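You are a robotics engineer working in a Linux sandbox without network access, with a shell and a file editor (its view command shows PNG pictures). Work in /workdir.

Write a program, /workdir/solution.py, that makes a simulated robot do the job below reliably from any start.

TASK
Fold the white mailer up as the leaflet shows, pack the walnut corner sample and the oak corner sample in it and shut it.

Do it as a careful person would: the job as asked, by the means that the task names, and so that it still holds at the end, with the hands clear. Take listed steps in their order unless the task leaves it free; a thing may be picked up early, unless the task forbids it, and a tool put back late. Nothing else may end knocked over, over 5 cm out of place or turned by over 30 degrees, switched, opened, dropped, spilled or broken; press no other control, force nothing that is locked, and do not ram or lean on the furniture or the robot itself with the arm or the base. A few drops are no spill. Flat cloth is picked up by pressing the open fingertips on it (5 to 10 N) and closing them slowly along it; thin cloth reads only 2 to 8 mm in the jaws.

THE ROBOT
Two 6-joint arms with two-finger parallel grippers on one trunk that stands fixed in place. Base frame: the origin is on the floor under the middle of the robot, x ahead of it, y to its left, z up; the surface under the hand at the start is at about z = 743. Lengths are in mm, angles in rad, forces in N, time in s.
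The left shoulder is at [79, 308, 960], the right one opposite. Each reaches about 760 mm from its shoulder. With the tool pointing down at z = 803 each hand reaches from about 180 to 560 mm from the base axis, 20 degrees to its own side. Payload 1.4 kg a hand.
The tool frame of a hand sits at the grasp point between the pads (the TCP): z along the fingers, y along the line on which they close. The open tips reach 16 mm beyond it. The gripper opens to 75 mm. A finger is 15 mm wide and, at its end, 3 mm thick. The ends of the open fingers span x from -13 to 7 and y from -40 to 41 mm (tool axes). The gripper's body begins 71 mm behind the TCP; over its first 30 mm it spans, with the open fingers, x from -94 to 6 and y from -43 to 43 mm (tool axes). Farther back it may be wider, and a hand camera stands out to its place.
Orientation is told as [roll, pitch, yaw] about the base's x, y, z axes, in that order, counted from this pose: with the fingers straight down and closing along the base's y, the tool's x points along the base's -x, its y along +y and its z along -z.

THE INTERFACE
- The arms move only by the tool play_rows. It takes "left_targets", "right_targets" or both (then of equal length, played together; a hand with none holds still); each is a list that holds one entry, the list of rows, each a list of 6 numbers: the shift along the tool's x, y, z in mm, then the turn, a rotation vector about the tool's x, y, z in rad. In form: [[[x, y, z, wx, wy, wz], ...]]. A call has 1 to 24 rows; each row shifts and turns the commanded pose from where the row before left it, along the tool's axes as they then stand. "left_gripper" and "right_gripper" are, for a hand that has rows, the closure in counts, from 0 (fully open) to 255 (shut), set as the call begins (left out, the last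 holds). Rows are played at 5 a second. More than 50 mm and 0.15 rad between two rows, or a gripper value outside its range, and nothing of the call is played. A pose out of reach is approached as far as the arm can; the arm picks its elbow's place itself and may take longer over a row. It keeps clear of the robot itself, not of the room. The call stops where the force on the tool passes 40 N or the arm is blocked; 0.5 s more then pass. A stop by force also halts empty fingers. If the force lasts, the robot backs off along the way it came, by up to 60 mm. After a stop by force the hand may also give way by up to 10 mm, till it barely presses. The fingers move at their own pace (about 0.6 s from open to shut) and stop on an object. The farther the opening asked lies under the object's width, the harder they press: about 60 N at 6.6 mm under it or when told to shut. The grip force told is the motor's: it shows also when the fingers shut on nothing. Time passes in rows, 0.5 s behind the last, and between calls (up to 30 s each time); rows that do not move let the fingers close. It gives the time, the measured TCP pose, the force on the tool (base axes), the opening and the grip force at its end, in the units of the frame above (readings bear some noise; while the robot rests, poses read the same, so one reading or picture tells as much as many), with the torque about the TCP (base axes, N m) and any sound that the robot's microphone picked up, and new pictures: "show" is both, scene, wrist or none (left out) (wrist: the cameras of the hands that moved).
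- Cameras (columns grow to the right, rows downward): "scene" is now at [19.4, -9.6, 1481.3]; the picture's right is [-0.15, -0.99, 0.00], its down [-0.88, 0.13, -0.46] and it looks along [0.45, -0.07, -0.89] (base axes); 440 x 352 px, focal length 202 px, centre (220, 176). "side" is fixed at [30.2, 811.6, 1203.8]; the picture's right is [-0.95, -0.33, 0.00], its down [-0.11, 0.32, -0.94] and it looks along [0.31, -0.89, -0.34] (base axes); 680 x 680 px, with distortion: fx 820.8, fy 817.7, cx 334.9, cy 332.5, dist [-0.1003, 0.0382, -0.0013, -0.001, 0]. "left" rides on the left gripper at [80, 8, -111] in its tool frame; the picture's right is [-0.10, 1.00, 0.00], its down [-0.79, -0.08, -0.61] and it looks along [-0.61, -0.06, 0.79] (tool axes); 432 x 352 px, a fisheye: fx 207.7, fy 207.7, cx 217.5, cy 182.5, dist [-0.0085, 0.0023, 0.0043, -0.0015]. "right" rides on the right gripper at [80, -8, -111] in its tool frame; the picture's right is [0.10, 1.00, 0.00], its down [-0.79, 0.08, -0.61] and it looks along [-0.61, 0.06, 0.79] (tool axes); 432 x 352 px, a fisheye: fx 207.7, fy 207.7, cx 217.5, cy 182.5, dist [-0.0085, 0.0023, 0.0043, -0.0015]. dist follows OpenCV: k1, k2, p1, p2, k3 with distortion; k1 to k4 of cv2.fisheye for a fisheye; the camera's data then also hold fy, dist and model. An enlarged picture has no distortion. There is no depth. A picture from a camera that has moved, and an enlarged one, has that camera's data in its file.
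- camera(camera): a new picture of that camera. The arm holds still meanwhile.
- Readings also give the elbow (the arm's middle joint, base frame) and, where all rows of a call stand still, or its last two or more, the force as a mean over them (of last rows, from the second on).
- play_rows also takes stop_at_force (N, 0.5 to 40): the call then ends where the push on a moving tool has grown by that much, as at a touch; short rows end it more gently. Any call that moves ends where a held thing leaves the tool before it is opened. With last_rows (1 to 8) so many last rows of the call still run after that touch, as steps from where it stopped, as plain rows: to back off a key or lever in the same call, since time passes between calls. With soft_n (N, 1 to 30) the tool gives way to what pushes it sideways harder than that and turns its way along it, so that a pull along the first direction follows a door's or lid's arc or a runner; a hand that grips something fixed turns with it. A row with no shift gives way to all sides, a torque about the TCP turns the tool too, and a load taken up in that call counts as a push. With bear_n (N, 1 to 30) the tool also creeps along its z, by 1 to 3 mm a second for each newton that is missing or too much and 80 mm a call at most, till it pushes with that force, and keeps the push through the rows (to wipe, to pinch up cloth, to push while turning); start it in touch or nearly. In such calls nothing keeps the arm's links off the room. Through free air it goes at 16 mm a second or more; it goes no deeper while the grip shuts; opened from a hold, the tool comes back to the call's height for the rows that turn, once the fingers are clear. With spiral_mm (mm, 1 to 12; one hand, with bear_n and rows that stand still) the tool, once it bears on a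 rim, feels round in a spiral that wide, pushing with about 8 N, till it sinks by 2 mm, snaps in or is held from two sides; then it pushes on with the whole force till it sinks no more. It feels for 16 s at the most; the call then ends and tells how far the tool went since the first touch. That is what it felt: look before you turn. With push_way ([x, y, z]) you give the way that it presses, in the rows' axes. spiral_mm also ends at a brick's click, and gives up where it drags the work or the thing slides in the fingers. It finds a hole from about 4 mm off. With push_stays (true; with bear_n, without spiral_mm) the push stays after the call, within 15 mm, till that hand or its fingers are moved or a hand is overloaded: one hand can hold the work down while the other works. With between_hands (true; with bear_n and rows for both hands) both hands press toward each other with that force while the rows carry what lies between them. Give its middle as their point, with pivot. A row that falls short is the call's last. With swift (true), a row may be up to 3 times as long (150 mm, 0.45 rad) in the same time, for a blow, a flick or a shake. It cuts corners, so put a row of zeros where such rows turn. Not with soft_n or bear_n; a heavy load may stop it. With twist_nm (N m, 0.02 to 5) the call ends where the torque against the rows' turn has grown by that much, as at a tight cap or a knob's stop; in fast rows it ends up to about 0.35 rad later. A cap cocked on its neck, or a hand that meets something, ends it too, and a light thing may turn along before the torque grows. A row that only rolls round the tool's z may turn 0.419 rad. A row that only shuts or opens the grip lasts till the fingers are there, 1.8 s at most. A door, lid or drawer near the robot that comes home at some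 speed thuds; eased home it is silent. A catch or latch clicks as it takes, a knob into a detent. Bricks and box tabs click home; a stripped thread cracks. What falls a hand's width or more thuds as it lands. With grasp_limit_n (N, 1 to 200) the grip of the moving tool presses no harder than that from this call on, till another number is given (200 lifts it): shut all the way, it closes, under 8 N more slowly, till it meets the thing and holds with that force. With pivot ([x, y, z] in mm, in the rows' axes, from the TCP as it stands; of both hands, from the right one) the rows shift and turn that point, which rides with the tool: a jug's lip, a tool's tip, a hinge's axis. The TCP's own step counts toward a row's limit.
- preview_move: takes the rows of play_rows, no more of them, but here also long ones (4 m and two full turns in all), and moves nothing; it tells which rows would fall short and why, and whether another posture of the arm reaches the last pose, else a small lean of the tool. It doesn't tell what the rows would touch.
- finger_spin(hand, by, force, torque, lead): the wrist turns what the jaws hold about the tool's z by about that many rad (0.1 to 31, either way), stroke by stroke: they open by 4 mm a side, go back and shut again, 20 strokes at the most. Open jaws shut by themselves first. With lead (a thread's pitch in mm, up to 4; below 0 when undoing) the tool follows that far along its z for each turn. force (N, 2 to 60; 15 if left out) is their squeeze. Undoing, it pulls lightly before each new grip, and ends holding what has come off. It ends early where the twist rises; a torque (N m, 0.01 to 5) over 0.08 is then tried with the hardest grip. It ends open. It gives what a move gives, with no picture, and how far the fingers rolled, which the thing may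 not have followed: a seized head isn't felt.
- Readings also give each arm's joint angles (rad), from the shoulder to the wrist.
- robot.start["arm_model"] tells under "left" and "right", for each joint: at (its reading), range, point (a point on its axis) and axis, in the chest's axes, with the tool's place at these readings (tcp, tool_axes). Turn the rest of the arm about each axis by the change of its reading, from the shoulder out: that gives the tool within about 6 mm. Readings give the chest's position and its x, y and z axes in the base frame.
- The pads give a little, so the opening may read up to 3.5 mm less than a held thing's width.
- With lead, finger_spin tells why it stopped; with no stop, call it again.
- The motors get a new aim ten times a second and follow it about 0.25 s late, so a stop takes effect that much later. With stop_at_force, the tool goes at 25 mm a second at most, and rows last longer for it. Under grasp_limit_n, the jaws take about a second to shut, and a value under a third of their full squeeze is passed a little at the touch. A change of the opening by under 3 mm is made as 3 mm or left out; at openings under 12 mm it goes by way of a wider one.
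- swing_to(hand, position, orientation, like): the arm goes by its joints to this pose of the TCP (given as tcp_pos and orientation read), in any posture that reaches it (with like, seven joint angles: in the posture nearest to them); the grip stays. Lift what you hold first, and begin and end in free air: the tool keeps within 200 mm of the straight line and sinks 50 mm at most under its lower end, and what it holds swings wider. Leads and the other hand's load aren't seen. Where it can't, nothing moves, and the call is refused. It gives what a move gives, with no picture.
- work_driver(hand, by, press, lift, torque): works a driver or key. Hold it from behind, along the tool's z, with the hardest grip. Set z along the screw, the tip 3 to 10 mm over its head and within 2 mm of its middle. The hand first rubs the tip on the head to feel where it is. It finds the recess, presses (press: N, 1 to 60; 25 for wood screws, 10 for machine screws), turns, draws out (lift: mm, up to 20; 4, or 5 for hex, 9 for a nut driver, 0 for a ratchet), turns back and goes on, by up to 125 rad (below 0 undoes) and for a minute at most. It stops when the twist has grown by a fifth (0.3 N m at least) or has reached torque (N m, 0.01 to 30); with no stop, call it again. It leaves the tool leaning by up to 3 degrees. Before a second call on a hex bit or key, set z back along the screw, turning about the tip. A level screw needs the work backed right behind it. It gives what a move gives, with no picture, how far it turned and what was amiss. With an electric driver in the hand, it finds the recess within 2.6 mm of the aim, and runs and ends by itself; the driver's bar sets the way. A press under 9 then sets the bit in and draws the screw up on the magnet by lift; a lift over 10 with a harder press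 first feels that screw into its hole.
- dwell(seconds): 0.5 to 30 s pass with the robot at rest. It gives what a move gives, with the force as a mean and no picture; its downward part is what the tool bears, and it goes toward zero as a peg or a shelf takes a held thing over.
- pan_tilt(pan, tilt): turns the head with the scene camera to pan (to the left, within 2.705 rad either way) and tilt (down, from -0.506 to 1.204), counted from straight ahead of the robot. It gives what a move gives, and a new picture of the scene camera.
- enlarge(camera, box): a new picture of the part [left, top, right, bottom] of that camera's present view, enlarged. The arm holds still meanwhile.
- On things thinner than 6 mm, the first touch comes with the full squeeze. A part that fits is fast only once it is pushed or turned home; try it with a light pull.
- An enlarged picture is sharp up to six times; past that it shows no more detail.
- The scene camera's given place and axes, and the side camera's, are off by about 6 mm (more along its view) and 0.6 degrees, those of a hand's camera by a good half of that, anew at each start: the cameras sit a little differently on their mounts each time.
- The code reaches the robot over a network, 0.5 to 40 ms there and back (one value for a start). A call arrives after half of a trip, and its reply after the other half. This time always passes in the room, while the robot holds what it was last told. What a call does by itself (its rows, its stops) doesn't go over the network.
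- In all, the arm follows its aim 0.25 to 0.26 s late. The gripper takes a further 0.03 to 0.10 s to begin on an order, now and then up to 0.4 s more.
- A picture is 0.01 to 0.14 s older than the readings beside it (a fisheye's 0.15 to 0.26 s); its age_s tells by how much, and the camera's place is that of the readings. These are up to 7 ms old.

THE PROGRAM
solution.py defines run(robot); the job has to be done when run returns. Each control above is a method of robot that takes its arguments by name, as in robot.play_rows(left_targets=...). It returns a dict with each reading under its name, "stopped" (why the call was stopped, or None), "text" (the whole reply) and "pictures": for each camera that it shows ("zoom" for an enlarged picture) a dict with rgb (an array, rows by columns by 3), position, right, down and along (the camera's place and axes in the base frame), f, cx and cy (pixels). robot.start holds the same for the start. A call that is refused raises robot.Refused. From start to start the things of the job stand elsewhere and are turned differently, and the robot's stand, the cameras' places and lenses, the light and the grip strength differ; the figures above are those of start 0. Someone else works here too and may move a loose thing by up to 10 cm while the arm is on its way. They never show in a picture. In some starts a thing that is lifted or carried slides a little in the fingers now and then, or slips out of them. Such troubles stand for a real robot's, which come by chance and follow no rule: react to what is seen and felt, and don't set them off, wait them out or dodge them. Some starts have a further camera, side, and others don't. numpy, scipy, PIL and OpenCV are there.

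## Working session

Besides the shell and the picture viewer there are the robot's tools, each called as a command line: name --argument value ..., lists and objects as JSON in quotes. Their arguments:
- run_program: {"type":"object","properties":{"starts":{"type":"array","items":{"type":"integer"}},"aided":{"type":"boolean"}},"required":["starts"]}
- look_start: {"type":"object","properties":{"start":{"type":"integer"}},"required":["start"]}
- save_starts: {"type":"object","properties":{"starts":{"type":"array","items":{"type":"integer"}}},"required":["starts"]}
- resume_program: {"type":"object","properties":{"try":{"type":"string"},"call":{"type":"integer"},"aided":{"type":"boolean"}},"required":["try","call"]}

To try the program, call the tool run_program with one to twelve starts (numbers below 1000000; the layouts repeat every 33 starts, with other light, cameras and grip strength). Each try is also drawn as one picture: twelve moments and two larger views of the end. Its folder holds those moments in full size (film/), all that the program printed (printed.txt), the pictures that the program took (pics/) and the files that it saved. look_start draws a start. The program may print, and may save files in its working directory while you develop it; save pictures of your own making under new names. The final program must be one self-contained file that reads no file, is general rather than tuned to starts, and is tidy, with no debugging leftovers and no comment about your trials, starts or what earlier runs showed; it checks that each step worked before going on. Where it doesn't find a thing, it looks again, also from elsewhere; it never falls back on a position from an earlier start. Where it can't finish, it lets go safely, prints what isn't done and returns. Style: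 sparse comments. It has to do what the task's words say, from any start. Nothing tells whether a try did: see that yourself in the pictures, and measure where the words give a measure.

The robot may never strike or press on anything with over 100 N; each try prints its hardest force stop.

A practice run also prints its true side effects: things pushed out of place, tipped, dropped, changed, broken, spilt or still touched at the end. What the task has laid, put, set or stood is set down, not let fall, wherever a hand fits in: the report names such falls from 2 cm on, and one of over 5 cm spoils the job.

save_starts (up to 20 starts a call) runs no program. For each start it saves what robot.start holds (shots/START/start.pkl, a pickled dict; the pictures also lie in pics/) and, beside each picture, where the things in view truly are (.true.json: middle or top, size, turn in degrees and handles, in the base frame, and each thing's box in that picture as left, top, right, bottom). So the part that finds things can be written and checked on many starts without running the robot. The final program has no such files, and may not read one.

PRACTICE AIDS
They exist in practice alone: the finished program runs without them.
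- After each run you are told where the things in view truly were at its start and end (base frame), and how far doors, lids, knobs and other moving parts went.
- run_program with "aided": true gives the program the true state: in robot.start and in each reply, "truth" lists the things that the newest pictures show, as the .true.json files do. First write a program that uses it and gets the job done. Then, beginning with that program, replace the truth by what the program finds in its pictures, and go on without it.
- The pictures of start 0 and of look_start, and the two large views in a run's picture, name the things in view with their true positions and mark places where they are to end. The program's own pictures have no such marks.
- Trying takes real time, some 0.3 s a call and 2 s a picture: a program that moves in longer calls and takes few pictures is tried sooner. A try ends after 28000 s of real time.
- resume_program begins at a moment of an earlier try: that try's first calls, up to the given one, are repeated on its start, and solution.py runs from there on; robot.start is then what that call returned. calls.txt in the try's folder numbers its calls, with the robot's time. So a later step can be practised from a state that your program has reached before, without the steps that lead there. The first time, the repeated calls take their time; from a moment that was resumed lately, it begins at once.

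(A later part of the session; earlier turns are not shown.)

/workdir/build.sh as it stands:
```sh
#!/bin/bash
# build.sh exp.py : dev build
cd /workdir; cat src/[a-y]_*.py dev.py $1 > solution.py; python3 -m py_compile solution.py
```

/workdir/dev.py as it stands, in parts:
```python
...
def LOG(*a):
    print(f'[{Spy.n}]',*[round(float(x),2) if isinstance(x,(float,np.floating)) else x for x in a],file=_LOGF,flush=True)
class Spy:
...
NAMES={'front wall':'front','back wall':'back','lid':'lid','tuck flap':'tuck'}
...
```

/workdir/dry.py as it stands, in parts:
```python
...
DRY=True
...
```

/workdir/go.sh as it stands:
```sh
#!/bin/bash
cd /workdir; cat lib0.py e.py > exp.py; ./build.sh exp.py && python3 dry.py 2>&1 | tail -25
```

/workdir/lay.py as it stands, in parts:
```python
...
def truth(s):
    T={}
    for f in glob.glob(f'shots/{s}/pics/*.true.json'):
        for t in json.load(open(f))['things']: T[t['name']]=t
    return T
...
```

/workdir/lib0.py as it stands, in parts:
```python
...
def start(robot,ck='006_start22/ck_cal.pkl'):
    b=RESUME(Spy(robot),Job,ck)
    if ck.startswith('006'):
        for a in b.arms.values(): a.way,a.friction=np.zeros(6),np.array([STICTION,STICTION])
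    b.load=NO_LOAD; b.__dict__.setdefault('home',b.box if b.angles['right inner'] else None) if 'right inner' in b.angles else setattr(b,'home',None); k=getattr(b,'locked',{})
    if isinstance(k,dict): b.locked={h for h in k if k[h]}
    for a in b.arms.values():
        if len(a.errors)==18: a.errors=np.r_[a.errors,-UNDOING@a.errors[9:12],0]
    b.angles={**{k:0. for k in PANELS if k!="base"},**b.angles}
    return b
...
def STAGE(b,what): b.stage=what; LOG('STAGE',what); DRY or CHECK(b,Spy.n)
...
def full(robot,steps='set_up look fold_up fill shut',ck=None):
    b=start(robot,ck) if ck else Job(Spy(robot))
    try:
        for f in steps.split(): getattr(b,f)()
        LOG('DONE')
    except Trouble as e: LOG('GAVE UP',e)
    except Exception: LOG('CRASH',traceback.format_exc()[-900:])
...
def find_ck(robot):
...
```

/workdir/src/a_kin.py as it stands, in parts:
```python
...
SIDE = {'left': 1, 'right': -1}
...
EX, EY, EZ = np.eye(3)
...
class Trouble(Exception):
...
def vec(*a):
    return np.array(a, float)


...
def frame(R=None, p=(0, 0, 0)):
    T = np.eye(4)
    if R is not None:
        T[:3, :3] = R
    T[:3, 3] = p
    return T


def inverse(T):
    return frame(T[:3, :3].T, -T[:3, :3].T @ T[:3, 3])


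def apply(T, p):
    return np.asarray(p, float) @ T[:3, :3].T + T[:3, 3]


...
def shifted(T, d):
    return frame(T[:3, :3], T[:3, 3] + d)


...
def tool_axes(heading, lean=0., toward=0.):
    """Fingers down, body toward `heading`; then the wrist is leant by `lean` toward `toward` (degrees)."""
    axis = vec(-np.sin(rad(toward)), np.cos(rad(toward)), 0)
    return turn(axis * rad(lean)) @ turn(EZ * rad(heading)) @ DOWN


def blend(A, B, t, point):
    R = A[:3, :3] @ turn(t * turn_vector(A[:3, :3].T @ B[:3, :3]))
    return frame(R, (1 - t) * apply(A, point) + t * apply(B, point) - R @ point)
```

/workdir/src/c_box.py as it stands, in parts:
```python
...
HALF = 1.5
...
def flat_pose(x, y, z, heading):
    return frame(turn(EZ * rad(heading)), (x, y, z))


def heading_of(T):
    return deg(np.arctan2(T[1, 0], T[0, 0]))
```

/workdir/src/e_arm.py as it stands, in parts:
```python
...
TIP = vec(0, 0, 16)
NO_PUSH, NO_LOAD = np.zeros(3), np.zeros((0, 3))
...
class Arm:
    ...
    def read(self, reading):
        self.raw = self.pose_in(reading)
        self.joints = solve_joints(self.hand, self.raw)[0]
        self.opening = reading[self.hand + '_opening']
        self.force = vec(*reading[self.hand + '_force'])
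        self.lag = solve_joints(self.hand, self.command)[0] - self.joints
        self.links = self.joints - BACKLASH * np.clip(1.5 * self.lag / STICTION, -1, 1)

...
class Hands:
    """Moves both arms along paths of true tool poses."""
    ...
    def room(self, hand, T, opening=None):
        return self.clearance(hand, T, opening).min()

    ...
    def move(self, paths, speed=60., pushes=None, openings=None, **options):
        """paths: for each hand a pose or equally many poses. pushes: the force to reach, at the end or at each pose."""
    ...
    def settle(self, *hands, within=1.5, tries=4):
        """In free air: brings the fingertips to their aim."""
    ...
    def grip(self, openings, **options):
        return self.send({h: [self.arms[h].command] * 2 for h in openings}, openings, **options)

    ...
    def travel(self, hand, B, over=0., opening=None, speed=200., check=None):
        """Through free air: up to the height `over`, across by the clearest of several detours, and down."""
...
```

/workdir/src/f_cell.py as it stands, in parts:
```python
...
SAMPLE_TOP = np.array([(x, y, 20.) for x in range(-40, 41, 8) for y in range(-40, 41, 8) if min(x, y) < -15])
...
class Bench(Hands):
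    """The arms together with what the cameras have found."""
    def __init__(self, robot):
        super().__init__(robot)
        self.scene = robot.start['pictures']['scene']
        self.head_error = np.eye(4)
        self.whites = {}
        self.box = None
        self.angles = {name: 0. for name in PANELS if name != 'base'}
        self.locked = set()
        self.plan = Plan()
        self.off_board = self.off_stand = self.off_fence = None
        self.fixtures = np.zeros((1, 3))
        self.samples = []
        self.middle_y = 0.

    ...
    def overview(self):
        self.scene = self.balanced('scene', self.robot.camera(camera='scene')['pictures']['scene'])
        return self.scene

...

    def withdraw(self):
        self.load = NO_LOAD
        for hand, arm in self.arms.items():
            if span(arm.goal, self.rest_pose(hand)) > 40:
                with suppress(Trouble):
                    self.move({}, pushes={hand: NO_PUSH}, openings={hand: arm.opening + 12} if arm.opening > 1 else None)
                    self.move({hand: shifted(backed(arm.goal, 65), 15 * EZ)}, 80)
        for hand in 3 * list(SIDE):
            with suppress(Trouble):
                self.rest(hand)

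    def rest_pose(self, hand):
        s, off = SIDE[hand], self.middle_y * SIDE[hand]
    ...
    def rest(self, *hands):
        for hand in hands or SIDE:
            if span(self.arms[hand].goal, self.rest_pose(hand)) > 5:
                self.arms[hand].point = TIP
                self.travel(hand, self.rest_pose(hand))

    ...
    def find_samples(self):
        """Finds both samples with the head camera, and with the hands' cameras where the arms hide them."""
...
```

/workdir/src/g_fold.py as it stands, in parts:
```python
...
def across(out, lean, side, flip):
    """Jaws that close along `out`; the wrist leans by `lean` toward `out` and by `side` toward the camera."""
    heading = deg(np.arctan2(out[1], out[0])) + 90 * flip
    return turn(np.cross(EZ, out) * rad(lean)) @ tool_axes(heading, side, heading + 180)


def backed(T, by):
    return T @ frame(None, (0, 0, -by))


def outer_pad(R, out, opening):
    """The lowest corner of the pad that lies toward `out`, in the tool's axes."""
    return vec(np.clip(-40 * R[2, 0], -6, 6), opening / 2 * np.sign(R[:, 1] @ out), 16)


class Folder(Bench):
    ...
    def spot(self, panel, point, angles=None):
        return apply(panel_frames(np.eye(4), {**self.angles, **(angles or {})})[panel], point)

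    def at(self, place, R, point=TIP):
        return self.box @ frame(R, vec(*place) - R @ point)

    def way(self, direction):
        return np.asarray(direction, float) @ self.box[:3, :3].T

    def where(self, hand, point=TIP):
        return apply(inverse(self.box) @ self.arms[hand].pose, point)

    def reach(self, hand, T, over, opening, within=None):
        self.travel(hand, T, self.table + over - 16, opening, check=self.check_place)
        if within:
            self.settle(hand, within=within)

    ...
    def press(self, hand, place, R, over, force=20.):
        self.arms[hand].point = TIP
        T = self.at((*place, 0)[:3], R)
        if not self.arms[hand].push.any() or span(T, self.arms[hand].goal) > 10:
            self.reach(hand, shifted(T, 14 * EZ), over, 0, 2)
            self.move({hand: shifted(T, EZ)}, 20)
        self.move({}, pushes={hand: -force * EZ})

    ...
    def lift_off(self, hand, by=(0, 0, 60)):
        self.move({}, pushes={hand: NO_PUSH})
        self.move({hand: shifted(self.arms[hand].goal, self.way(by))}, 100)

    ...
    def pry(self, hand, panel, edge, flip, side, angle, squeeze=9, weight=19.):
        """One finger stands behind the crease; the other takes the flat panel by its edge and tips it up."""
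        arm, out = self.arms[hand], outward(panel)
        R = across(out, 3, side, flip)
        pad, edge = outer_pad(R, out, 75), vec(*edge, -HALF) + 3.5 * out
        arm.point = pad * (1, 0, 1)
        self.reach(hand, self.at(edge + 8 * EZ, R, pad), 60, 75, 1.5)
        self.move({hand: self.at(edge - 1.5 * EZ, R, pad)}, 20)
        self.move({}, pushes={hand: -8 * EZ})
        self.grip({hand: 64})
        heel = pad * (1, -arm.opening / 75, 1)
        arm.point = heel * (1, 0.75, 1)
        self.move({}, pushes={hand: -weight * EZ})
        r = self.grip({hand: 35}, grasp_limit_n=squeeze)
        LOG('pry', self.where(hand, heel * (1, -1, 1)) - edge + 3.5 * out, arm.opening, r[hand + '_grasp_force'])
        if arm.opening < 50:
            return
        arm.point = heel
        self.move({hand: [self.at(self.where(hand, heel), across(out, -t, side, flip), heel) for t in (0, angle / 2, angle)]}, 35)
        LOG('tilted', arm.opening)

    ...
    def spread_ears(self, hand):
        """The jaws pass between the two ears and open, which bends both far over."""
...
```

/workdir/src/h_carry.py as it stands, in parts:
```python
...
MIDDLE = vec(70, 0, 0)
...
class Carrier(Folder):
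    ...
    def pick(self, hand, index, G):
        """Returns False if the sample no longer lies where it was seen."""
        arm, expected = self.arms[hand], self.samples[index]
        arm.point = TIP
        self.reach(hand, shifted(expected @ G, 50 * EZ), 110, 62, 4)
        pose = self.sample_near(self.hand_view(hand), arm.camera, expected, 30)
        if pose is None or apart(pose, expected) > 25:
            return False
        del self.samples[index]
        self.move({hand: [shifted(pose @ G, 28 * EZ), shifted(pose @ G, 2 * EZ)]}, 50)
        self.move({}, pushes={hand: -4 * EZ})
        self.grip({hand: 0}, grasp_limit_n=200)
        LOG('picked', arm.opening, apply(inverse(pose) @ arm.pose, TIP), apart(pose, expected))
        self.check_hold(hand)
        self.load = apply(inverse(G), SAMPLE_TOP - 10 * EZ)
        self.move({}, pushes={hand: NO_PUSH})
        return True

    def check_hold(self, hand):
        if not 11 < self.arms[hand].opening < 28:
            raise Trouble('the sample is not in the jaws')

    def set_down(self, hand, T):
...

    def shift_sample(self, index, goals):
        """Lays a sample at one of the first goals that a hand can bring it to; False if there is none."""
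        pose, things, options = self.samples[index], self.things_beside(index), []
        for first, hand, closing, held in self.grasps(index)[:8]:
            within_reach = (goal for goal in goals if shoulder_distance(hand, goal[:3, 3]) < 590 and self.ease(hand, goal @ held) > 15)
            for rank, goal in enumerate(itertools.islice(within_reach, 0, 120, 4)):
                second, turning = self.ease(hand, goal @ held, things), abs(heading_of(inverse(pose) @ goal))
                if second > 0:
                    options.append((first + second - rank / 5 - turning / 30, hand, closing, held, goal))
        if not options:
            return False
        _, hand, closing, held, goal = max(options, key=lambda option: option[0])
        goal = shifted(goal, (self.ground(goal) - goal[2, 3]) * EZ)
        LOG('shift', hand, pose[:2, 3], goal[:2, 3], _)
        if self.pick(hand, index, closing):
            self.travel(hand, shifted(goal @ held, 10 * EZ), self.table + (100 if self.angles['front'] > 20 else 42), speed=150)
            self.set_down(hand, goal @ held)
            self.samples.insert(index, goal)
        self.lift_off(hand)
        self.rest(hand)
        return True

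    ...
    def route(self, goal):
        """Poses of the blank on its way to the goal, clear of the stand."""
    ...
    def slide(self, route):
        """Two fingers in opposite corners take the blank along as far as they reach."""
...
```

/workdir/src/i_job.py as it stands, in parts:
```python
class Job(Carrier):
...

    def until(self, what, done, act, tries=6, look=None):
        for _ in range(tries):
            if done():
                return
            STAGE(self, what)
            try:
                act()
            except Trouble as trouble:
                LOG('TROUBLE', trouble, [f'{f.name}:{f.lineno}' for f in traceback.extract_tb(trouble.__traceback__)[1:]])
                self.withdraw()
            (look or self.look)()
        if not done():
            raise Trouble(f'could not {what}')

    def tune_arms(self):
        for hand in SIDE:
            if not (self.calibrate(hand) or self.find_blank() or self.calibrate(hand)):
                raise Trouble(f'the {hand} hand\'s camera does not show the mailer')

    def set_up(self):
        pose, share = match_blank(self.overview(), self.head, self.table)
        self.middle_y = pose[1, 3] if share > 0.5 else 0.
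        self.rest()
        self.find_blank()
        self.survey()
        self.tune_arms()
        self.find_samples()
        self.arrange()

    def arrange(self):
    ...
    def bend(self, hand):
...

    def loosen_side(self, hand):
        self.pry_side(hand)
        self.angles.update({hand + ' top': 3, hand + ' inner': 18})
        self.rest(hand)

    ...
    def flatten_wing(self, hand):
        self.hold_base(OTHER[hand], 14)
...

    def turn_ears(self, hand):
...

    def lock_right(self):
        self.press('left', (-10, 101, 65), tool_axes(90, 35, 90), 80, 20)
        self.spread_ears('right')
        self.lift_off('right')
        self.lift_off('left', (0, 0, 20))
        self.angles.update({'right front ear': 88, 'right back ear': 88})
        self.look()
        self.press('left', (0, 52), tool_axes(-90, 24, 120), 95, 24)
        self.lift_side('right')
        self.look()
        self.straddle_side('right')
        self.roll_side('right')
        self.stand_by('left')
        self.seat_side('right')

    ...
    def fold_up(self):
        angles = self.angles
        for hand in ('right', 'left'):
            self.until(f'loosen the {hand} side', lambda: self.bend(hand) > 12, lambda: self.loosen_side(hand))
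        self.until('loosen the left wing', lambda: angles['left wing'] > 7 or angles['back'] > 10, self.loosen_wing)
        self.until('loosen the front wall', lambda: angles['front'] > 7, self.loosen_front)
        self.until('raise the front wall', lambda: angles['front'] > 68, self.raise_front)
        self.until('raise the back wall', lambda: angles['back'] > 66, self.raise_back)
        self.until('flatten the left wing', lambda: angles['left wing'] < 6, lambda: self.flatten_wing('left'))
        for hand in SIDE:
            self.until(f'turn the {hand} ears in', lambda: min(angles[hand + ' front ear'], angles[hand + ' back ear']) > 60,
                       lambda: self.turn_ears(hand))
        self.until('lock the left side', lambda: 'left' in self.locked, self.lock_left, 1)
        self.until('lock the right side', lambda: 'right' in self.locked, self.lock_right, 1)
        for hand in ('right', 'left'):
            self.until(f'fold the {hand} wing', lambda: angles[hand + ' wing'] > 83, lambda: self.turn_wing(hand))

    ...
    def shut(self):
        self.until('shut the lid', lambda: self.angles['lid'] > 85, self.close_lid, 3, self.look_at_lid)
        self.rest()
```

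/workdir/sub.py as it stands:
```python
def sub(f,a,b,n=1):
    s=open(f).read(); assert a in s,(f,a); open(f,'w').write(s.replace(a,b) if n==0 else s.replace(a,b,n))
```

```bash
cd /workdir && cat > p1.py <<'EOF'
from sub import sub
g,f,h,i='src/g_fold.py','src/f_cell.py','src/h_carry.py','src/i_job.py'
sub(g,"""        pad, edge = outer_pad(R, out, 75), vec(*edge, -HALF) + 3.5 * out
        arm.point = pad * (1, 0, 1)
        self.reach(hand, self.at(edge + 8 * EZ, R, pad), 60, 75, 1.5)
        self.move({hand: self.at(edge - 1.5 * EZ, R, pad)}, 20)
        self.move({}, pushes={hand: -8 * EZ})
        self.grip({hand: 64})
        heel = pad * (1, -arm.opening / 75, 1)
        arm.point = heel * (1, 0.75, 1)
        self.move({}, pushes={hand: -weight * EZ})
        r = self.grip({hand: 35}, grasp_limit_n=squeeze)
        LOG('pry', self.where(hand, heel * (1, -1, 1)) - edge + 3.5 * out, arm.opening, r[hand + '_grasp_force'])
        if arm.opening < 50:
            return
        arm.point = heel
        self.move({hand: [self.at(self.where(hand, heel), across(out, -t, side, flip), heel) for t in (0, angle / 2, angle)]}, 35)
""","""        pad, edge = outer_pad(R, out, 75), vec(*edge, -2 * HALF)
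        arm.point = pad * (1, 0, 1)
        self.reach(hand, self.at(edge + 4 * out + 10 * EZ, R, pad), 60, 75, 1.5)
        self.move({hand: self.at(edge + 4 * out, R, pad)}, 20)
        self.move({}, pushes={hand: -8 * EZ})
        self.move({hand: self.at(edge + 2 * out, R, pad)}, 20, {hand: self.way(-8 * EZ - 2 * out)}, {hand: 67})
        toe, heel = (pad * (1, s * arm.opening / 75, 1) for s in (1, -1))
        for shove in (5, 8):
            LOG('toe', (self.where(hand, toe) - edge) @ out)
            if (self.where(hand, toe) - edge) @ out > 2:
                self.move({}, pushes={hand: self.way(-7 * EZ - shove * out)})
        arm.point = heel * (1, 0.75, 1)
        self.move({}, pushes={hand: self.way(-weight * EZ - 2 * out)})
        r = self.grip({hand: 35}, grasp_limit_n=squeeze)
        LOG('pry', self.where(hand, toe) - edge, arm.opening, r[hand + '_grasp_force'])
        if arm.opening < 50:
            return
        arm.point, pivot = heel, np.maximum(self.where(hand, heel), (-np.inf, -np.inf, -3))
        self.move({hand: [self.at(pivot, across(out, -t, side, flip), heel) for t in (0, angle / 2, angle)]}, 35, {hand: [-weight * EZ] * 3})
""")
sub(h,"""        self.load = apply(inverse(G), SAMPLE_TOP - 10 * EZ)
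""","""        self.load, self.taken = apply(inverse(G), SAMPLE_TOP - 10 * EZ), (hand, pose @ G)
""")
sub(h,"""    def shift_sample(self, index, goals):""","""    def withdraw(self):
        \"\"\"A sample that is still in the jaws first goes back to where it was taken.\"\"\"
        for _ in range(2):
            if len(self.load):
                with suppress(Trouble):
                    hand, T = self.taken
                    self.check_hold(hand)
                    self.travel(hand, shifted(T, 10 * EZ), self.table + 100, speed=150)
                    self.set_down(hand, T)
        super().withdraw()

    def shift_sample(self, index, goals):""")
open(h,'a').write('''
    def drag(self, goal):
        """Brings the half-made mailer to the goal by its upright front wall."""
        def path(hand, flip, side):
            R = across(-EX, 90 - self.angles['front'], side, flip)
            G = frame(R, self.spot('front', (-110, 45 * SIDE[hand], 0)) - R @ TIP)
            return hand, [blend(self.box, goal, t, MIDDLE) @ G for t in np.linspace(0, 1, 5)]

        hand, poses = max((path(*way) for way in itertools.product(SIDE, (1, -1), (15, 0, 30))),
                          key=lambda option: min(20, *(self.room(option[0], T, 36) for T in option[1])))
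        self.arms[hand].point = TIP
        self.reach(hand, backed(poses[0], 40), 110, 36, 3)
        self.move({hand: poses[0]}, 50)
        self.settle(hand, within=2)
        self.grip({hand: 0}, grasp_limit_n=12)
        self.move({hand: poses[1:]}, 50, {hand: [-2 * EZ] * 4})
        self.box = goal
        self.move({}, pushes={hand: NO_PUSH}, openings={hand: 36}, grasp_limit_n=200)
        self.move({hand: backed(poses[-1], 45)}, 60)
        self.rest(hand)
''')
s=open(h).read().replace("        self.rest()\n\n\n\n    def drag","        self.rest()\n\n    def drag").replace("        self.rest()\n\n\n    def drag","        self.rest()\n\n    def drag")
open(h,'w').write(s+'\n\n')
sub(i,"""    def until(self, what, done, act, tries=6, look=None):
        for _ in range(tries):
            if done():
                return
            STAGE(self, what)
            try:
                act()
            except Trouble as trouble:
                LOG('TROUBLE', trouble, [f'{f.name}:{f.lineno}' for f in traceback.extract_tb(trouble.__traceback__)[1:]])
                self.withdraw()
            (look or self.look)()
        if not done():
            raise Trouble(f'could not {what}')
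""","""    def attempt(self, act):
        try:
            act()
        except Trouble as trouble:
            LOG('TROUBLE', trouble, [f'{f.name}:{f.lineno}' for f in traceback.extract_tb(trouble.__traceback__)[1:]])
            self.withdraw()

    def until(self, what, done, act, tries=6, look=None):
        look = look or self.look
        for _ in range(tries):
            if done():
                return
            STAGE(self, what)
            for _ in range(3):
                if self.strayed():
                    self.attempt(self.bring_back)
                    look()
            self.attempt(act)
            look()
        if not done():
            raise Trouble(f'could not {what}')

    def strayed(self):
        if self.home is None or self.angles['lid'] > 35 or 25 < self.angles['front'] < 60:
            return False
        D = inverse(self.home) @ self.box
        return np.linalg.norm(vec(D[0, 3] / 28, D[1, 3] / 40, heading_of(D) / 7)) > 1

    def bring_back(self):
        LOG('BACK', (inverse(self.home) @ self.box)[:2, 3], heading_of(inverse(self.home) @ self.box))
        self.withdraw()
        if self.angles['front'] > 45:
            self.drag(self.home)
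        else:
            self.slide(self.route(self.home))
""")
sub(i,"""            self.tune_arms()

    def look_inside""","""            self.tune_arms()
        self.home = self.box

    def look_inside""")
sub(f,"""        self.box = None
""","""        self.box = self.home = self.taken = None
""")
sub(i,"""    def lock_right(self):
        self.press('left', (-10, 101, 65), tool_axes(90, 35, 90), 80, 20)
        self.spread_ears('right')
        self.lift_off('right')
        self.lift_off('left', (0, 0, 20))
        self.angles.update({'right front ear': 88, 'right back ear': 88})
        self.look()
        self.press(""","""    def square_right_ears(self):
        self.press('left', (-10, 101, 65), tool_axes(90, 35, 90), 80, 20)
        self.spread_ears('right')
        self.lift_off('right')
        self.lift_off('left', (0, 0, 20))
        self.angles.update({'right front ear': 88, 'right back ear': 88})

    def lock_right(self):
        self.press(""")
sub(i,"""self.lock_left, 1)
        self.until('lock the right side', lambda: 'right' in self.locked, self.lock_right, 1)""","""self.lock_left, 3)
        with suppress(Trouble):
            self.until('square the right ears', lambda: self.ears('right') > 79, self.square_right_ears, 2)
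        self.until('lock the right side', lambda: 'right' in self.locked, self.lock_right, 3)""")
sub(i,"""lambda: min(angles[hand + ' front ear'], angles[hand + ' back ear']) > 60,
                       lambda: self.turn_ears(hand))""","""lambda: self.ears(hand) > 60, lambda: self.turn_ears(hand))""")
sub(i,"""    def loosen_side(self""","""    def ears(self, hand):
        return min(self.angles[hand + ' front ear'], self.angles[hand + ' back ear'])

    def loosen_side(self""")
sub(i,"self.bend(hand) > 12","self.bend(hand) > 9")
sub(i,"angles['front'] > 7,","angles['front'] > 8,")
EOF
python3 p1.py; for s in 9 12 13; do grep -A8 "STAGE lock the right" runs/111_start$s/log.txt | grep look | head -1; grep -B1 "STAGE lock the right" runs/111_start$s/log.txt | head -1;  grep -B2 -A4 "STAGE flatten" runs/111_start$s/log.txt | cut -c1-150; done; sed -n 120,200p lib0.py
```

```text
[458] look (-0,0,-0) q92 Rfe=85
[438] look (6,-7,-2) q92 Rinner=14 !Rbe=72
[284] look (1,-1,-1) q97 back=39 Rinner=13
[293] look (-1,0,0) q95 back=81
[293] STAGE flatten the left wing
[300] look (0,-0,0) q95
[306] RELAXED left [-8.  3.  1.] ['<lambda>', 'flatten_wing', 'straighten_wing', 'move']
[308] STOPPED stopped in row 2 (right hand): the force on the tool passed its limit  [-5.8, -0.3, -1.3] [-0.2, 0.1, 2.0]
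[308] TROUBLE a move was cut short ['<lambda>:2051', 'flatten_wing:1976', 'straighten_wing:1398', 'move:870', '_spy_send:2254', 'send:835']
[445] look (-0,-0,-0) q92
[425] look (1,-7,-0) q92 Rfe=75 !Rbe=74
[287] look (1,-1,-1) q97 back=39 !Lwing=17
[296] look (-1,-0,0) q95 back=81 Lwing=13
[296] STAGE flatten the left wing
[305] look (0,-0,0) q95
[314] look (-0,0,0) q95 back=78
[314] STAGE turn the left ears in
[316] look (0,0,-0) q96
[492] look (-0,0,0) q92
[470] look (4,-5,-1) q90 Rinner=13 !Rbe=72
[313] look (2,-1,-1) q95 !Lwing=18
[322] look (-1,0,0) q94 back=81 !Linner=17
[322] STAGE flatten the left wing
[330] look (0,-0,0) q94
[336] RELAXED left [-6.  3.  0.] ['<lambda>', 'flatten_wing', 'straighten_wing', 'move']
[338] STOPPED stopped in row 2 (right hand): the force on the tool passed its limit  [-3.4, 0.0, -1.1] [-0.3, 0.5, 0.5]
[338] TROUBLE a move was cut short ['<lambda>:2051', 'flatten_wing:1976', 'straighten_wing:1398', 'move:870', '_spy_send:2254', 'send:835']
    r=_send(b,poses,*a,**k)
    if not DRY:
        st=[f.name for f in traceback.extract_stack()[-5:-1]]
        for h in poses: A=b.arms[h]; LAGS.append((Spy.n,h,st,A.aim.copy(),A.way.copy(),A.lag.copy(),A.push.copy(),A.lead.copy(),A.joints.copy(),A.force.copy(),A.opening))
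        pickle.dump(LAGS,open('lags.pkl','wb'))
    return r
Hands.send=_spy_send
def STAGE(b,what): b.stage=what; LOG('STAGE',what); DRY or CHECK(b,Spy.n)
def RELAXED(b,h,T,P):
    w=deg(turn_vector((inverse(T)@P)[:3,:3]))
    if np.linalg.norm(w)>6 and getattr(RELAXED,'n',0)<Spy.n-5: RELAXED.n=Spy.n; LOG('RELAXED',h,w.round(),[f.name for f in traceback.extract_stack()[-6:-2]])
def full(robot,steps='set_up look fold_up fill shut',ck=None):
    b=start(robot,ck) if ck else Job(Spy(robot))
    try:
        for f in steps.split(): getattr(b,f)()
        LOG('DONE')
    except Trouble as e: LOG('GAVE UP',e)
    except Exception: LOG('CRASH',traceback.format_exc()[-900:])
def again(robot,steps):
    full(robot,steps,find_ck(robot))
def find_ck(robot):
    import glob
    for d in sorted(glob.glob('/workdir/runs/*'))[::-1]:
        try: calls=[l.split() for l in open(d+'/calls.txt')]
        except OSError: continue
        for c in calls[::-1]:
            if c[0].isdigit() and abs(float(c[1])-robot.start['time'])<.35 and glob.glob(f'{d}/ck_{c[0]}.pkl'):
                A=pickle.load(open(f'{d}/ck_{c[0]}.pkl','rb'))[1]['arms']
                if 'left_tcp_pos' not in robot.start or all(np.linalg.norm(A[h]['raw'][:3,3]-robot.start[h+'_tcp_pos'])<3 for h in SIDE): LOG('FROM',d,c[0]); return f'{d[14:]}/ck_{c[0]}.pkl'
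```

```bash
cd /workdir && cat > p1.py <<'EOF'
from sub import sub
g,f,h,i='src/g_fold.py','src/f_cell.py','src/h_carry.py','src/i_job.py'
sub(i,"""tries=6, look=None):
        look = look or self.look
        for _ in range(tries):
            if done():""","""tries=6, look=None, least=0):
        look = look or self.look
        for count in range(tries):
            if count >= least and done():""")
sub(i,"self.square_right_ears, 2)","self.square_right_ears, 2, least=1)")
sub(i,"lambda: self.flatten_wing('left'))","lambda: self.flatten_wing('left'), least=1)")
sub('lib0.py',"b.load=NO_LOAD; b.__dict__.setdefault('home',b.box if b.angles['right inner'] else None) if 'right inner' in b.angles else setattr(b,'home',None);","b.load=NO_LOAD; b.home=b.home if getattr(b,'home',None) is not None else b.box if b.angles.get('right inner') else None;")
EOF
python3 p1.py; cat > e.py <<'EOF'
def run(robot):
    if DRY: return full(robot,'fold_up shut','006_start22/ck_cal.pkl')
    b=start(robot,find_ck(robot)); s0=Hands.send
    def send(b,*a,**k):
        r=s0(b,*a,**k); st=[f.name for f in traceback.extract_stack()[-4:-1]]
        if Spy.n<700:
            b.overview(); T=Spy.truth; LOG('P',st,b.where(L),b.arms[L].opening,T['white mailer']['centre'],T['white mailer']['yaw'],T['walnut corner sample']['centre'])
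        return r
    Hands.send=send
    try: b.until('pack the samples', lambda: all(map(b.in_tray, b.samples)), b.pack, 3, b.look_inside); Hands.send=s0; b.shut()
    except Trouble as e: LOG('GAVE UP',e)
EOF
./go.sh
```

```text
CMD slab 21 left ['run:2374', 'full:2358', 'fold_up:2132', 'until:1943', 'attempt:1928', 'lock_left:2089', 'roll_side:1489']
TIGHT ['close_lid:2140', 'fold_tuck:1582', 'pinch:1407'] left relax [-2. -4.  1.] gap 331 [ 68.  73. 223.]
TIGHT ['attempt:1928', 'close_lid:2140', 'fold_tuck:1584'] left relax [-2.  3.  0.] gap 329 [ 21.  73. 181.]
dry ok
```

resume_program --try "111_start12" --call 630 --aided true

```text
start 12: the program crashed; ended at 1048 s after 0 calls; force stops 0; side effects: none; picture: runs/113_start12/film.png
truly, at the start (base frame, mm): white mailer middle [361.0, -44.0, 757.0], turned -99.0 degrees; walnut corner sample middle [703.0, 227.0, 765.0], turned 133.0 degrees; white mailer inside top [365.0, -45.0, 758.0], turned -99.0 degrees; oak corner sample middle [362.0, -364.0, 765.0], turned -70.0 degrees; white mailer right outer wall middle [339.0, -183.0, 757.0], turned to 0.0 degrees (shut 90.0, open 0.0); white mailer right front ear middle [244.0, -162.0, 757.0], turned to -0.0 degrees (shut 90.0, open 0.0); white mailer right wall top middle [333.0, -217.0, 757.0], turned to -0.0 degrees (shut 90.0, open 0.0); white mailer right inner wall middle [328.0, -251.0, 757.0], turned to -0.0 degrees (shut 90.0, open 0.0); white mailer front wall middle [265.0, -29.0, 757.0], turned to 0.0 degrees (shut 90.0, open 0.0); white mailer right back ear middle [435.0, -193.0, 757.0], turned to 0.0 degrees (shut 90.0, open 0.0); packing work board middle [459.0, -162.0, 751.0], turned -99.0 degrees; white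 mailer back wall middle [458.0, -60.0, 757.0], turned to 0.0 degrees (shut 90.0, open 0.0); white mailer right lid wing middle [535.0, -195.0, 757.0], turned to 0.0 degrees (shut 90.0, open 0.0); white mailer left inner wall middle [395.0, 162.0, 757.0], turned to -0.0 degrees (shut 90.0, open 0.0); white mailer left front ear middle [288.0, 104.0, 757.0], turned to -0.0 degrees (shut 90.0, open 0.0); white mailer left outer wall middle [384.0, 94.0, 757.0], turned to 0.0 degrees (shut 90.0, open 0.0)
truly, at the end (base frame, mm): white mailer middle [384.0, -58.0, 757.0], turned -93.0 degrees; walnut corner sample middle [631.0, 245.0, 765.0], turned 152.0 degrees; white mailer inside top [388.0, -58.0, 758.0], turned -93.0 degrees; oak corner sample middle [385.0, -78.0, 768.0], turned -2.0 degrees; mailer leaflet middle [576.0, -490.0, 888.0], turned -99.0 degrees; white mailer right wall top middle [378.0, -163.0, 820.0], turned to 92.6 degrees (shut 90.0, open 0.0); white mailer right lid wing middle [425.0, -156.0, 887.0], turned to 91.1 degrees (shut 90.0, open 0.0); white mailer right front ear middle [342.0, -161.0, 787.0], turned to 89.6 degrees (shut 90.0, open 0.0); white mailer right outer wall middle [378.0, -166.0, 788.0], turned to 89.6 degrees (shut 90.0, open 0.0); white mailer right inner wall middle [379.0, -159.0, 788.0], turned to 86.7 degrees (shut 90.0, open 0.0); white mailer right back ear middle [415.0, -165.0, 787.0], turned to 89.6 degrees (shut 90.0, open 0.0); shirt mount middle [507.0, 641.0, 754.0], turned -99.0 degrees; white mailer left wall top middle [389.0, 47.0, 820.0], turned to 92.6 degrees (shut 90.0, open 0.0); white mailer left lid wing middle [435.0, 36.0, 887.0], turned to 90.9 degrees (shut 90.0, open 0.0); white mailer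 left front ear middle [352.0, 49.0, 787.0], turned to 89.6 degrees (shut 90.0, open 0.0); white mailer left outer wall middle [389.0, 51.0, 788.0], turned to 89.6 degrees (shut 90.0, open 0.0)
truly, parts that move: white mailer right outer wall turns from 90 (shut) to 0 (open) degrees: 0 at the start, -0.1 to 90.5 on the way, 89.6 at the end; white mailer right front ear turns from 90 (shut) to 0 (open) degrees: -0 at the start, -6.6 to 160.1 on the way, 89.6 at the end; white mailer right wall top turns from 90 (shut) to 0 (open) degrees: -0 at the start, -0 to 99.6 on the way, 92.6 at the end; white mailer right inner wall turns from 90 (shut) to 0 (open) degrees: -0 at the start, -0 to 114.1 on the way, 86.7 at the end; white mailer front wall turns from 90 (shut) to 0 (open) degrees: 0 at the start, 0 to 138 on the way, 89.4 at the end; white mailer right back ear turns from 90 (shut) to 0 (open) degrees: 0 at the start, -8.3 to 162.8 on the way, 89.6 at the end; white mailer back wall turns from 90 (shut) to 0 (open) degrees: 0 at the start, 0 to 89.1 on the way, 89.1 at the end; white mailer right lid wing turns from 90 (shut) to 0 (open) degrees: 0 at the start, 0 to 172 on the way, 91.1 at the end
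Traceback (most recent call last):
  File "solution.py", line 2375, in run
    b=start(robot,find_ck(robot)); s0=Hands.send
  File "solution.py", line 2266, in start
    b=RESUME(Spy(robot),Job,ck)
  File "solution.py", line 2178, in RESUME
    n,d=pickle.load(open('/workdir/runs/'+path,'rb')); b=cls.__new__(cls); b.__dict__.update(d); b.robot=robot; Spy.n=n; b.plan=Plan()
                         ~~~~~~~~~~~~~~~~^~~~~
TypeError: can only concatenate str (not "NoneType") to str
```

```bash
cd /workdir && ls runs/111_start12/ck_6* && sed -i "s|b=start(robot,find_ck(robot)); s0|b=start(robot,'111_start12/ck_627.pkl'); Spy.n=630; b.find_samples(); s0|" e.py && ./go.sh | tail -1
```

```text
runs/111_start12/ck_600.pkl
runs/111_start12/ck_603.pkl
runs/111_start12/ck_627.pkl
runs/111_start12/ck_630.pkl
runs/111_start12/ck_660.pkl
dry ok
```

resume_program --try "111_start12" --call 630 --aided true

```text
start 12: the program ran to its end; ended at 1169 s after 97 calls; force stops 0; side effects: none; picture: runs/114_start12/film.png
truly, at the start (base frame, mm): white mailer middle [361.0, -44.0, 757.0], turned -99.0 degrees; walnut corner sample middle [703.0, 227.0, 765.0], turned 133.0 degrees; white mailer inside top [365.0, -45.0, 758.0], turned -99.0 degrees; oak corner sample middle [362.0, -364.0, 765.0], turned -70.0 degrees; white mailer right outer wall middle [339.0, -183.0, 757.0], turned to 0.0 degrees (shut 90.0, open 0.0); white mailer right front ear middle [244.0, -162.0, 757.0], turned to -0.0 degrees (shut 90.0, open 0.0); white mailer right wall top middle [333.0, -217.0, 757.0], turned to -0.0 degrees (shut 90.0, open 0.0); white mailer right inner wall middle [328.0, -251.0, 757.0], turned to -0.0 degrees (shut 90.0, open 0.0); white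 mailer front wall middle [265.0, -29.0, 757.0], turned to 0.0 degrees (shut 90.0, open 0.0); white mailer right back ear middle [435.0, -193.0, 757.0], turned to 0.0 degrees (shut 90.0, open 0.0); packing work board middle [459.0, -162.0, 751.0], turned -99.0 degrees; white mailer back wall middle [458.0, -60.0, 757.0], turned to 0.0 degrees (shut 90.0, open 0.0); white mailer right lid wing middle [535.0, -195.0, 757.0], turned to 0.0 degrees (shut 90.0, open 0.0); white mailer left inner wall middle [395.0, 162.0, 757.0], turned to -0.0 degrees (shut 90.0, open 0.0); white mailer left front ear middle [288.0, 104.0, 757.0], turned to -0.0 degrees (shut 90.0, open 0.0); white mailer left outer wall middle [384.0, 94.0, 757.0], turned to 0.0 degrees (shut 90.0, open 0.0)
truly, at the end (base frame, mm): white mailer middle [388.0, -56.0, 757.0], turned -98.0 degrees; walnut corner sample middle [391.0, -33.0, 768.0], turned 168.0 degrees; white mailer inside top [392.0, -56.0, 758.0], turned -98.0 degrees; oak corner sample middle [388.0, -78.0, 768.0], turned -7.0 degrees; mailer leaflet middle [576.0, -490.0, 888.0], turned -99.0 degrees; white mailer right wall top middle [374.0, -160.0, 820.0], turned to 92.6 degrees (shut 90.0, open 0.0); white mailer right outer wall middle [374.0, -163.0, 788.0], turned to 89.6 degrees (shut 90.0, open 0.0); white mailer right inner wall middle [375.0, -156.0, 788.0], turned to 86.7 degrees (shut 90.0, open 0.0); white mailer right lid wing middle [376.0, -151.0, 794.0], turned to 91.0 degrees (shut 90.0, open 0.0); shirt mount middle [507.0, 641.0, 754.0], turned -99.0 degrees; white mailer left wall top middle [402.0, 49.0, 820.0], turned to 92.6 degrees (shut 90.0, open 0.0); white mailer left outer wall middle [402.0, 52.0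, 788.0], turned to 89.6 degrees (shut 90.0, open 0.0); white mailer left inner wall middle [401.0, 45.0, 788.0], turned to 86.8 degrees (shut 90.0, open 0.0); white mailer left lid wing middle [401.0, 41.0, 794.0], turned to 89.5 degrees (shut 90.0, open 0.0); packing work board middle [459.0, -162.0, 751.0], turned -99.0 degrees
truly, parts that move: white mailer right outer wall turns from 90 (shut) to 0 (open) degrees: 0 at the start, 0 to 89.6 on the way, 89.6 at the end; white mailer right front ear turns from 90 (shut) to 0 (open) degrees: -0 at the start, -0 to -0 on the way, -0 at the end; white mailer right wall top turns from 90 (shut) to 0 (open) degrees: -0 at the start, -0 to 92.6 on the way, 92.6 at the end; white mailer right inner wall turns from 90 (shut) to 0 (open) degrees: -0 at the start, -0 to 86.7 on the way, 86.7 at the end; white mailer front wall turns from 90 (shut) to 0 (open) degrees: 0 at the start, 0 to 89.5 on the way, 89.2 at the end; white mailer right back ear turns from 90 (shut) to 0 (open) degrees: 0 at the start, 0 to 0 on the way, 0 at the end; white mailer back wall turns from 90 (shut) to 0 (open) degrees: 0 at the start, 0 to 91.2 on the way, 90.6 at the end; white mailer right lid wing turns from 90 (shut) to 0 (open) degrees: 0 at the start, 0 to 91.1 on the way, 91 at the end
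```

```bash
cd /workdir; cut -c1-190 runs/114_start12/log.txt | head -70
```

```text
[632] sample [378.  -69.  755.6] -2.25 0.76 0.99
[633] sample [620.3 252.  752.6] 151.5 0.57 0.96
[633] STAGE pack the samples
[633] pack 1 180 left 25
[635] P ['reach', 'travel', 'move'] [230.5 345.   90.6] 38.0 [384.0, -58.0, 757.0] -93.0 [631.0, 245.0, 765.0]
[637] P ['reach', 'travel', 'grip'] [229.4 345.   91.1] 62.1 [384.0, -58.0, 757.0] -93.0 [631.0, 245.0, 765.0]
[640] P ['reach', 'travel', 'move'] [230.6 343.9  54.2] 62.1 [384.0, -58.0, 757.0] -93.0 [631.0, 245.0, 765.0]
[642] P ['pick', 'reach', 'settle'] [233.7 344.1  55.2] 62.1 [384.0, -58.0, 757.0] -93.0 [631.0, 245.0, 765.0]
[644] P ['pick', 'reach', 'settle'] [230.1 343.5  47.5] 62.1 [384.0, -58.0, 757.0] -93.0 [631.0, 245.0, 765.0]
[646] P ['pick', 'reach', 'settle'] [229.3 342.9  48.7] 62.1 [384.0, -58.0, 757.0] -93.0 [631.0, 245.0, 765.0]
[648] P ['pick', 'reach', 'settle'] [233.  341.7  53.5] 62.1 [384.0, -58.0, 757.0] -93.0 [631.0, 245.0, 765.0]
[650] P ['pack', 'pick', 'hand_view'] [233.  341.7  53.5] 62.1 [384.0, -58.0, 757.0] -93.0 [631.0, 245.0, 765.0]
[650] sample [624.7 253.3 752.6] 152.25 0.64 0.95
[652] P ['pack', 'pick', 'move'] [234.8 346.    7. ] 62.1 [384.0, -58.0, 757.0] -93.0 [631.0, 245.0, 765.0]
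[654] P ['pack', 'pick', 'move'] [235.1 347.    2. ] 62.1 [384.0, -58.0, 757.0] -93.0 [631.0, 245.0, 765.0]
[656] P ['pack', 'pick', 'grip'] [235.3 347.8   1.7] 27.3 [384.0, -58.0, 757.0] -93.0 [633.0, 248.0, 765.0]
[656] picked 27.3 [ 11.5 -30.9   3.2] 5.34
[658] P ['pack', 'pick', 'move'] [234.9 347.6   2.6] 27.3 [384.0, -58.0, 757.0] -93.0 [633.0, 248.0, 765.0]
[660] P ['pack', 'travel', 'move'] [236.7 347.1  94.8] 27.3 [384.0, -58.0, 757.0] -93.0 [634.0, 248.0, 856.0]
[663] P ['pack', 'travel', 'move'] [-20.4  35.   93. ] 27.3 [384.0, -58.0, 757.0] -93.0 [377.0, -50.0, 856.0]
[666] P ['pack', 'travel', 'move'] [-15.8  29.7  94.2] 27.3 [384.0, -58.0, 757.0] -93.0 [381.0, -54.0, 858.0]
[668] P ['attempt', 'pack', 'settle'] [-15.6  29.4  94.1] 27.3 [384.0, -58.0, 757.0] -93.0 [381.0, -55.0, 858.0]
[670] P ['attempt', 'pack', 'move'] [-10.   47.6  33.6] 27.3 [384.0, -58.0, 757.0] -93.0 [387.0, -37.0, 798.0]
[672] P ['pack', 'set_down', 'settle'] [-8.8 45.8 33.9] 27.3 [384.0, -58.0, 757.0] -93.0 [388.0, -39.0, 799.0]
[674] P ['pack', 'set_down', 'settle'] [-8.7 46.3 34. ] 27.3 [384.0, -58.0, 757.0] -93.0 [388.0, -39.0, 799.0]
[676] P ['pack', 'set_down', 'move'] [-9.8 47.3  4.2] 27.3 [384.0, -58.0, 757.0] -93.0 [388.0, -38.0, 768.0]
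[678] P ['pack', 'set_down', 'move'] [-9.3 46.1  3. ] 27.3 [384.0, -58.0, 757.0] -93.0 [388.0, -38.0, 768.0]
[680] P ['pack', 'set_down', 'grip'] [-8.8 46.1  2.7] 38.0 [384.0, -58.0, 757.0] -93.0 [388.0, -38.0, 768.0]
[682] P ['pack', 'set_down', 'move'] [-7.2 45.2 41.6] 38.3 [384.0, -58.0, 757.0] -93.0 [388.0, -37.0, 768.0]
[684] P ['attempt', 'pack', 'move'] [-13.   27.5  97.9] 38.3 [384.0, -58.0, 757.0] -93.0 [388.0, -37.0, 768.0]
[686] P ['rest', 'travel', 'move'] [-142.4  467.8  213.1] 38.3 [384.0, -58.0, 757.0] -93.0 [388.0, -37.0, 768.0]
[687] look (-0,0,-0) q87
[689] sample [378.  -70.  755.6] -2.25 0.75 0.99
[690] sample [380.  -29.  755.6] 175.5 0.64 0.94
[690] STAGE shut the lid
[693] RELAXED left [-4. -6.  1.] ['close_lid', 'fold_tuck', 'pinch', 'move']
[723] look (4,3,-5) q84 lid=87 Rwing=69 !Rwing=91
[726] look (-2,-1,-0) q94 tuck=81 !tuck=88
```

```bash
cd /workdir && python3 - <<'EOF'
from sub import sub
sub('lib0.py',"""    except Exception: LOG('CRASH',traceback.format_exc()[-900:])
""","""    except Exception: LOG('CRASH',traceback.format_exc()[-900:])
    FINAL(b)
def FINAL(b):
    if DRY or not Spy.truth: return
    T=Spy.truth; z=T['white mailer']['centre'][2]
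    LOG('FINAL',*[f"{k}={T[k].get('now')}@{T[k]['centre'][2]-z:.0f}" for k in T if k in NAMES and NAMES[k] in('lid','tuck','left wing','right wing','back')],*[f"{k[:3]}@{T[k]['centre'][2]-z:.0f}" for k in T if 'sample' in k])
""")
sub('src/i_job.py',"self.angles['lid'] > 85","self.angles['lid'] > 80")
EOF
cat > e.py <<'EOF'
def run(robot):
    if DRY: return full(robot,'fold_up shut','006_start22/ck_cal.pkl')
    b=start(robot,'111_start12/ck_630.pkl'); H=b.box
    for d in ((20,-80,-14),(0,0,0),(60,60,12),(0,0,0)):
        b.home=H@flat_pose(d[0],d[1],0,d[2]); b.attempt(b.bring_back); b.look(); LOG(b.strayed(),Spy.truth['white mailer']['centre'],Spy.truth['white mailer']['yaw'])
    b.find_samples(); c=Bench.check_place
    def bad(b):
        if len(b.load): raise Trouble('test')
    Bench.check_place=bad
    b.attempt(b.pack); b.look_inside(); LOG(Spy.truth['walnut corner sample'])
EOF
./go.sh | tail -1
```

```text
dry ok
```

resume_program --try "111_start12" --call 630 --aided true

```text
start 12: the program ran to its end; ended at 1189 s after 80 calls; force stops 0; side effects: none; picture: runs/115_start12/film.png
truly, at the start (base frame, mm): white mailer middle [361.0, -44.0, 757.0], turned -99.0 degrees; walnut corner sample middle [703.0, 227.0, 765.0], turned 133.0 degrees; white mailer inside top [365.0, -45.0, 758.0], turned -99.0 degrees; oak corner sample middle [362.0, -364.0, 765.0], turned -70.0 degrees; white mailer right outer wall middle [339.0, -183.0, 757.0], turned to 0.0 degrees (shut 90.0, open 0.0); white mailer right front ear middle [244.0, -162.0, 757.0], turned to -0.0 degrees (shut 90.0, open 0.0); white mailer right wall top middle [333.0, -217.0, 757.0], turned to -0.0 degrees (shut 90.0, open 0.0); white mailer right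 inner wall middle [328.0, -251.0, 757.0], turned to -0.0 degrees (shut 90.0, open 0.0); white mailer front wall middle [265.0, -29.0, 757.0], turned to 0.0 degrees (shut 90.0, open 0.0); white mailer right back ear middle [435.0, -193.0, 757.0], turned to 0.0 degrees (shut 90.0, open 0.0); packing work board middle [459.0, -162.0, 751.0], turned -99.0 degrees; white mailer back wall middle [458.0, -60.0, 757.0], turned to 0.0 degrees (shut 90.0, open 0.0); white mailer right lid wing middle [535.0, -195.0, 757.0], turned to 0.0 degrees (shut 90.0, open 0.0); white mailer left inner wall middle [395.0, 162.0, 757.0], turned to -0.0 degrees (shut 90.0, open 0.0); white mailer left front ear middle [288.0, 104.0, 757.0], turned to -0.0 degrees (shut 90.0, open 0.0); white mailer left outer wall middle [384.0, 94.0, 757.0], turned to 0.0 degrees (shut 90.0, open 0.0)
truly, at the end (base frame, mm): white mailer middle [389.0, -55.0, 757.0], turned -92.0 degrees; walnut corner sample middle [631.0, 246.0, 765.0], turned 153.0 degrees; white mailer inside top [393.0, -55.0, 758.0], turned -92.0 degrees; oak corner sample middle [389.0, -74.0, 768.0], turned -3.0 degrees; mailer leaflet middle [576.0, -490.0, 888.0], turned -99.0 degrees; white mailer right wall top middle [385.0, -160.0, 820.0], turned to 92.4 degrees (shut 90.0, open 0.0); white mailer right lid wing middle [430.0, -153.0, 887.0], turned to 90.7 degrees (shut 90.0, open 0.0); white mailer right outer wall middle [385.0, -163.0, 788.0], turned to 89.6 degrees (shut 90.0, open 0.0); white mailer right inner wall middle [385.0, -156.0, 788.0], turned to 86.9 degrees (shut 90.0, open 0.0); shirt mount middle [507.0, 641.0, 754.0], turned -99.0 degrees; white mailer left wall top middle [392.0, 50.0, 820.0],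 turned to 92.4 degrees (shut 90.0, open 0.0); white mailer left lid wing middle [436.0, 40.0, 887.0], turned to 90.5 degrees (shut 90.0, open 0.0); white mailer left outer wall middle [392.0, 53.0, 788.0], turned to 89.6 degrees (shut 90.0, open 0.0); white mailer left inner wall middle [392.0, 46.0, 788.0], turned to 87.0 degrees (shut 90.0, open 0.0); packing work board middle [459.0, -162.0, 751.0], turned -99.0 degrees
truly, parts that move: white mailer right outer wall turns from 90 (shut) to 0 (open) degrees: 0 at the start, 0 to 89.6 on the way, 89.6 at the end; white mailer right front ear turns from 90 (shut) to 0 (open) degrees: -0 at the start, -0 to -0 on the way, -0 at the end; white mailer right wall top turns from 90 (shut) to 0 (open) degrees: -0 at the start, -0 to 92.6 on the way, 92.4 at the end; white mailer right inner wall turns from 90 (shut) to 0 (open) degrees: -0 at the start, -0 to 86.9 on the way, 86.9 at the end; white mailer front wall turns from 90 (shut) to 0 (open) degrees: 0 at the start, 0 to 91.2 on the way, 89.9 at the end; white mailer right back ear turns from 90 (shut) to 0 (open) degrees: 0 at the start, 0 to 0 on the way, 0 at the end; white mailer back wall turns from 90 (shut) to 0 (open) degrees: 0 at the start, 0 to 89.7 on the way, 89.7 at the end; white mailer right lid wing turns from 90 (shut) to 0 (open) degrees: 0 at the start, 0 to 91.1 on the way, 90.7 at the end
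```

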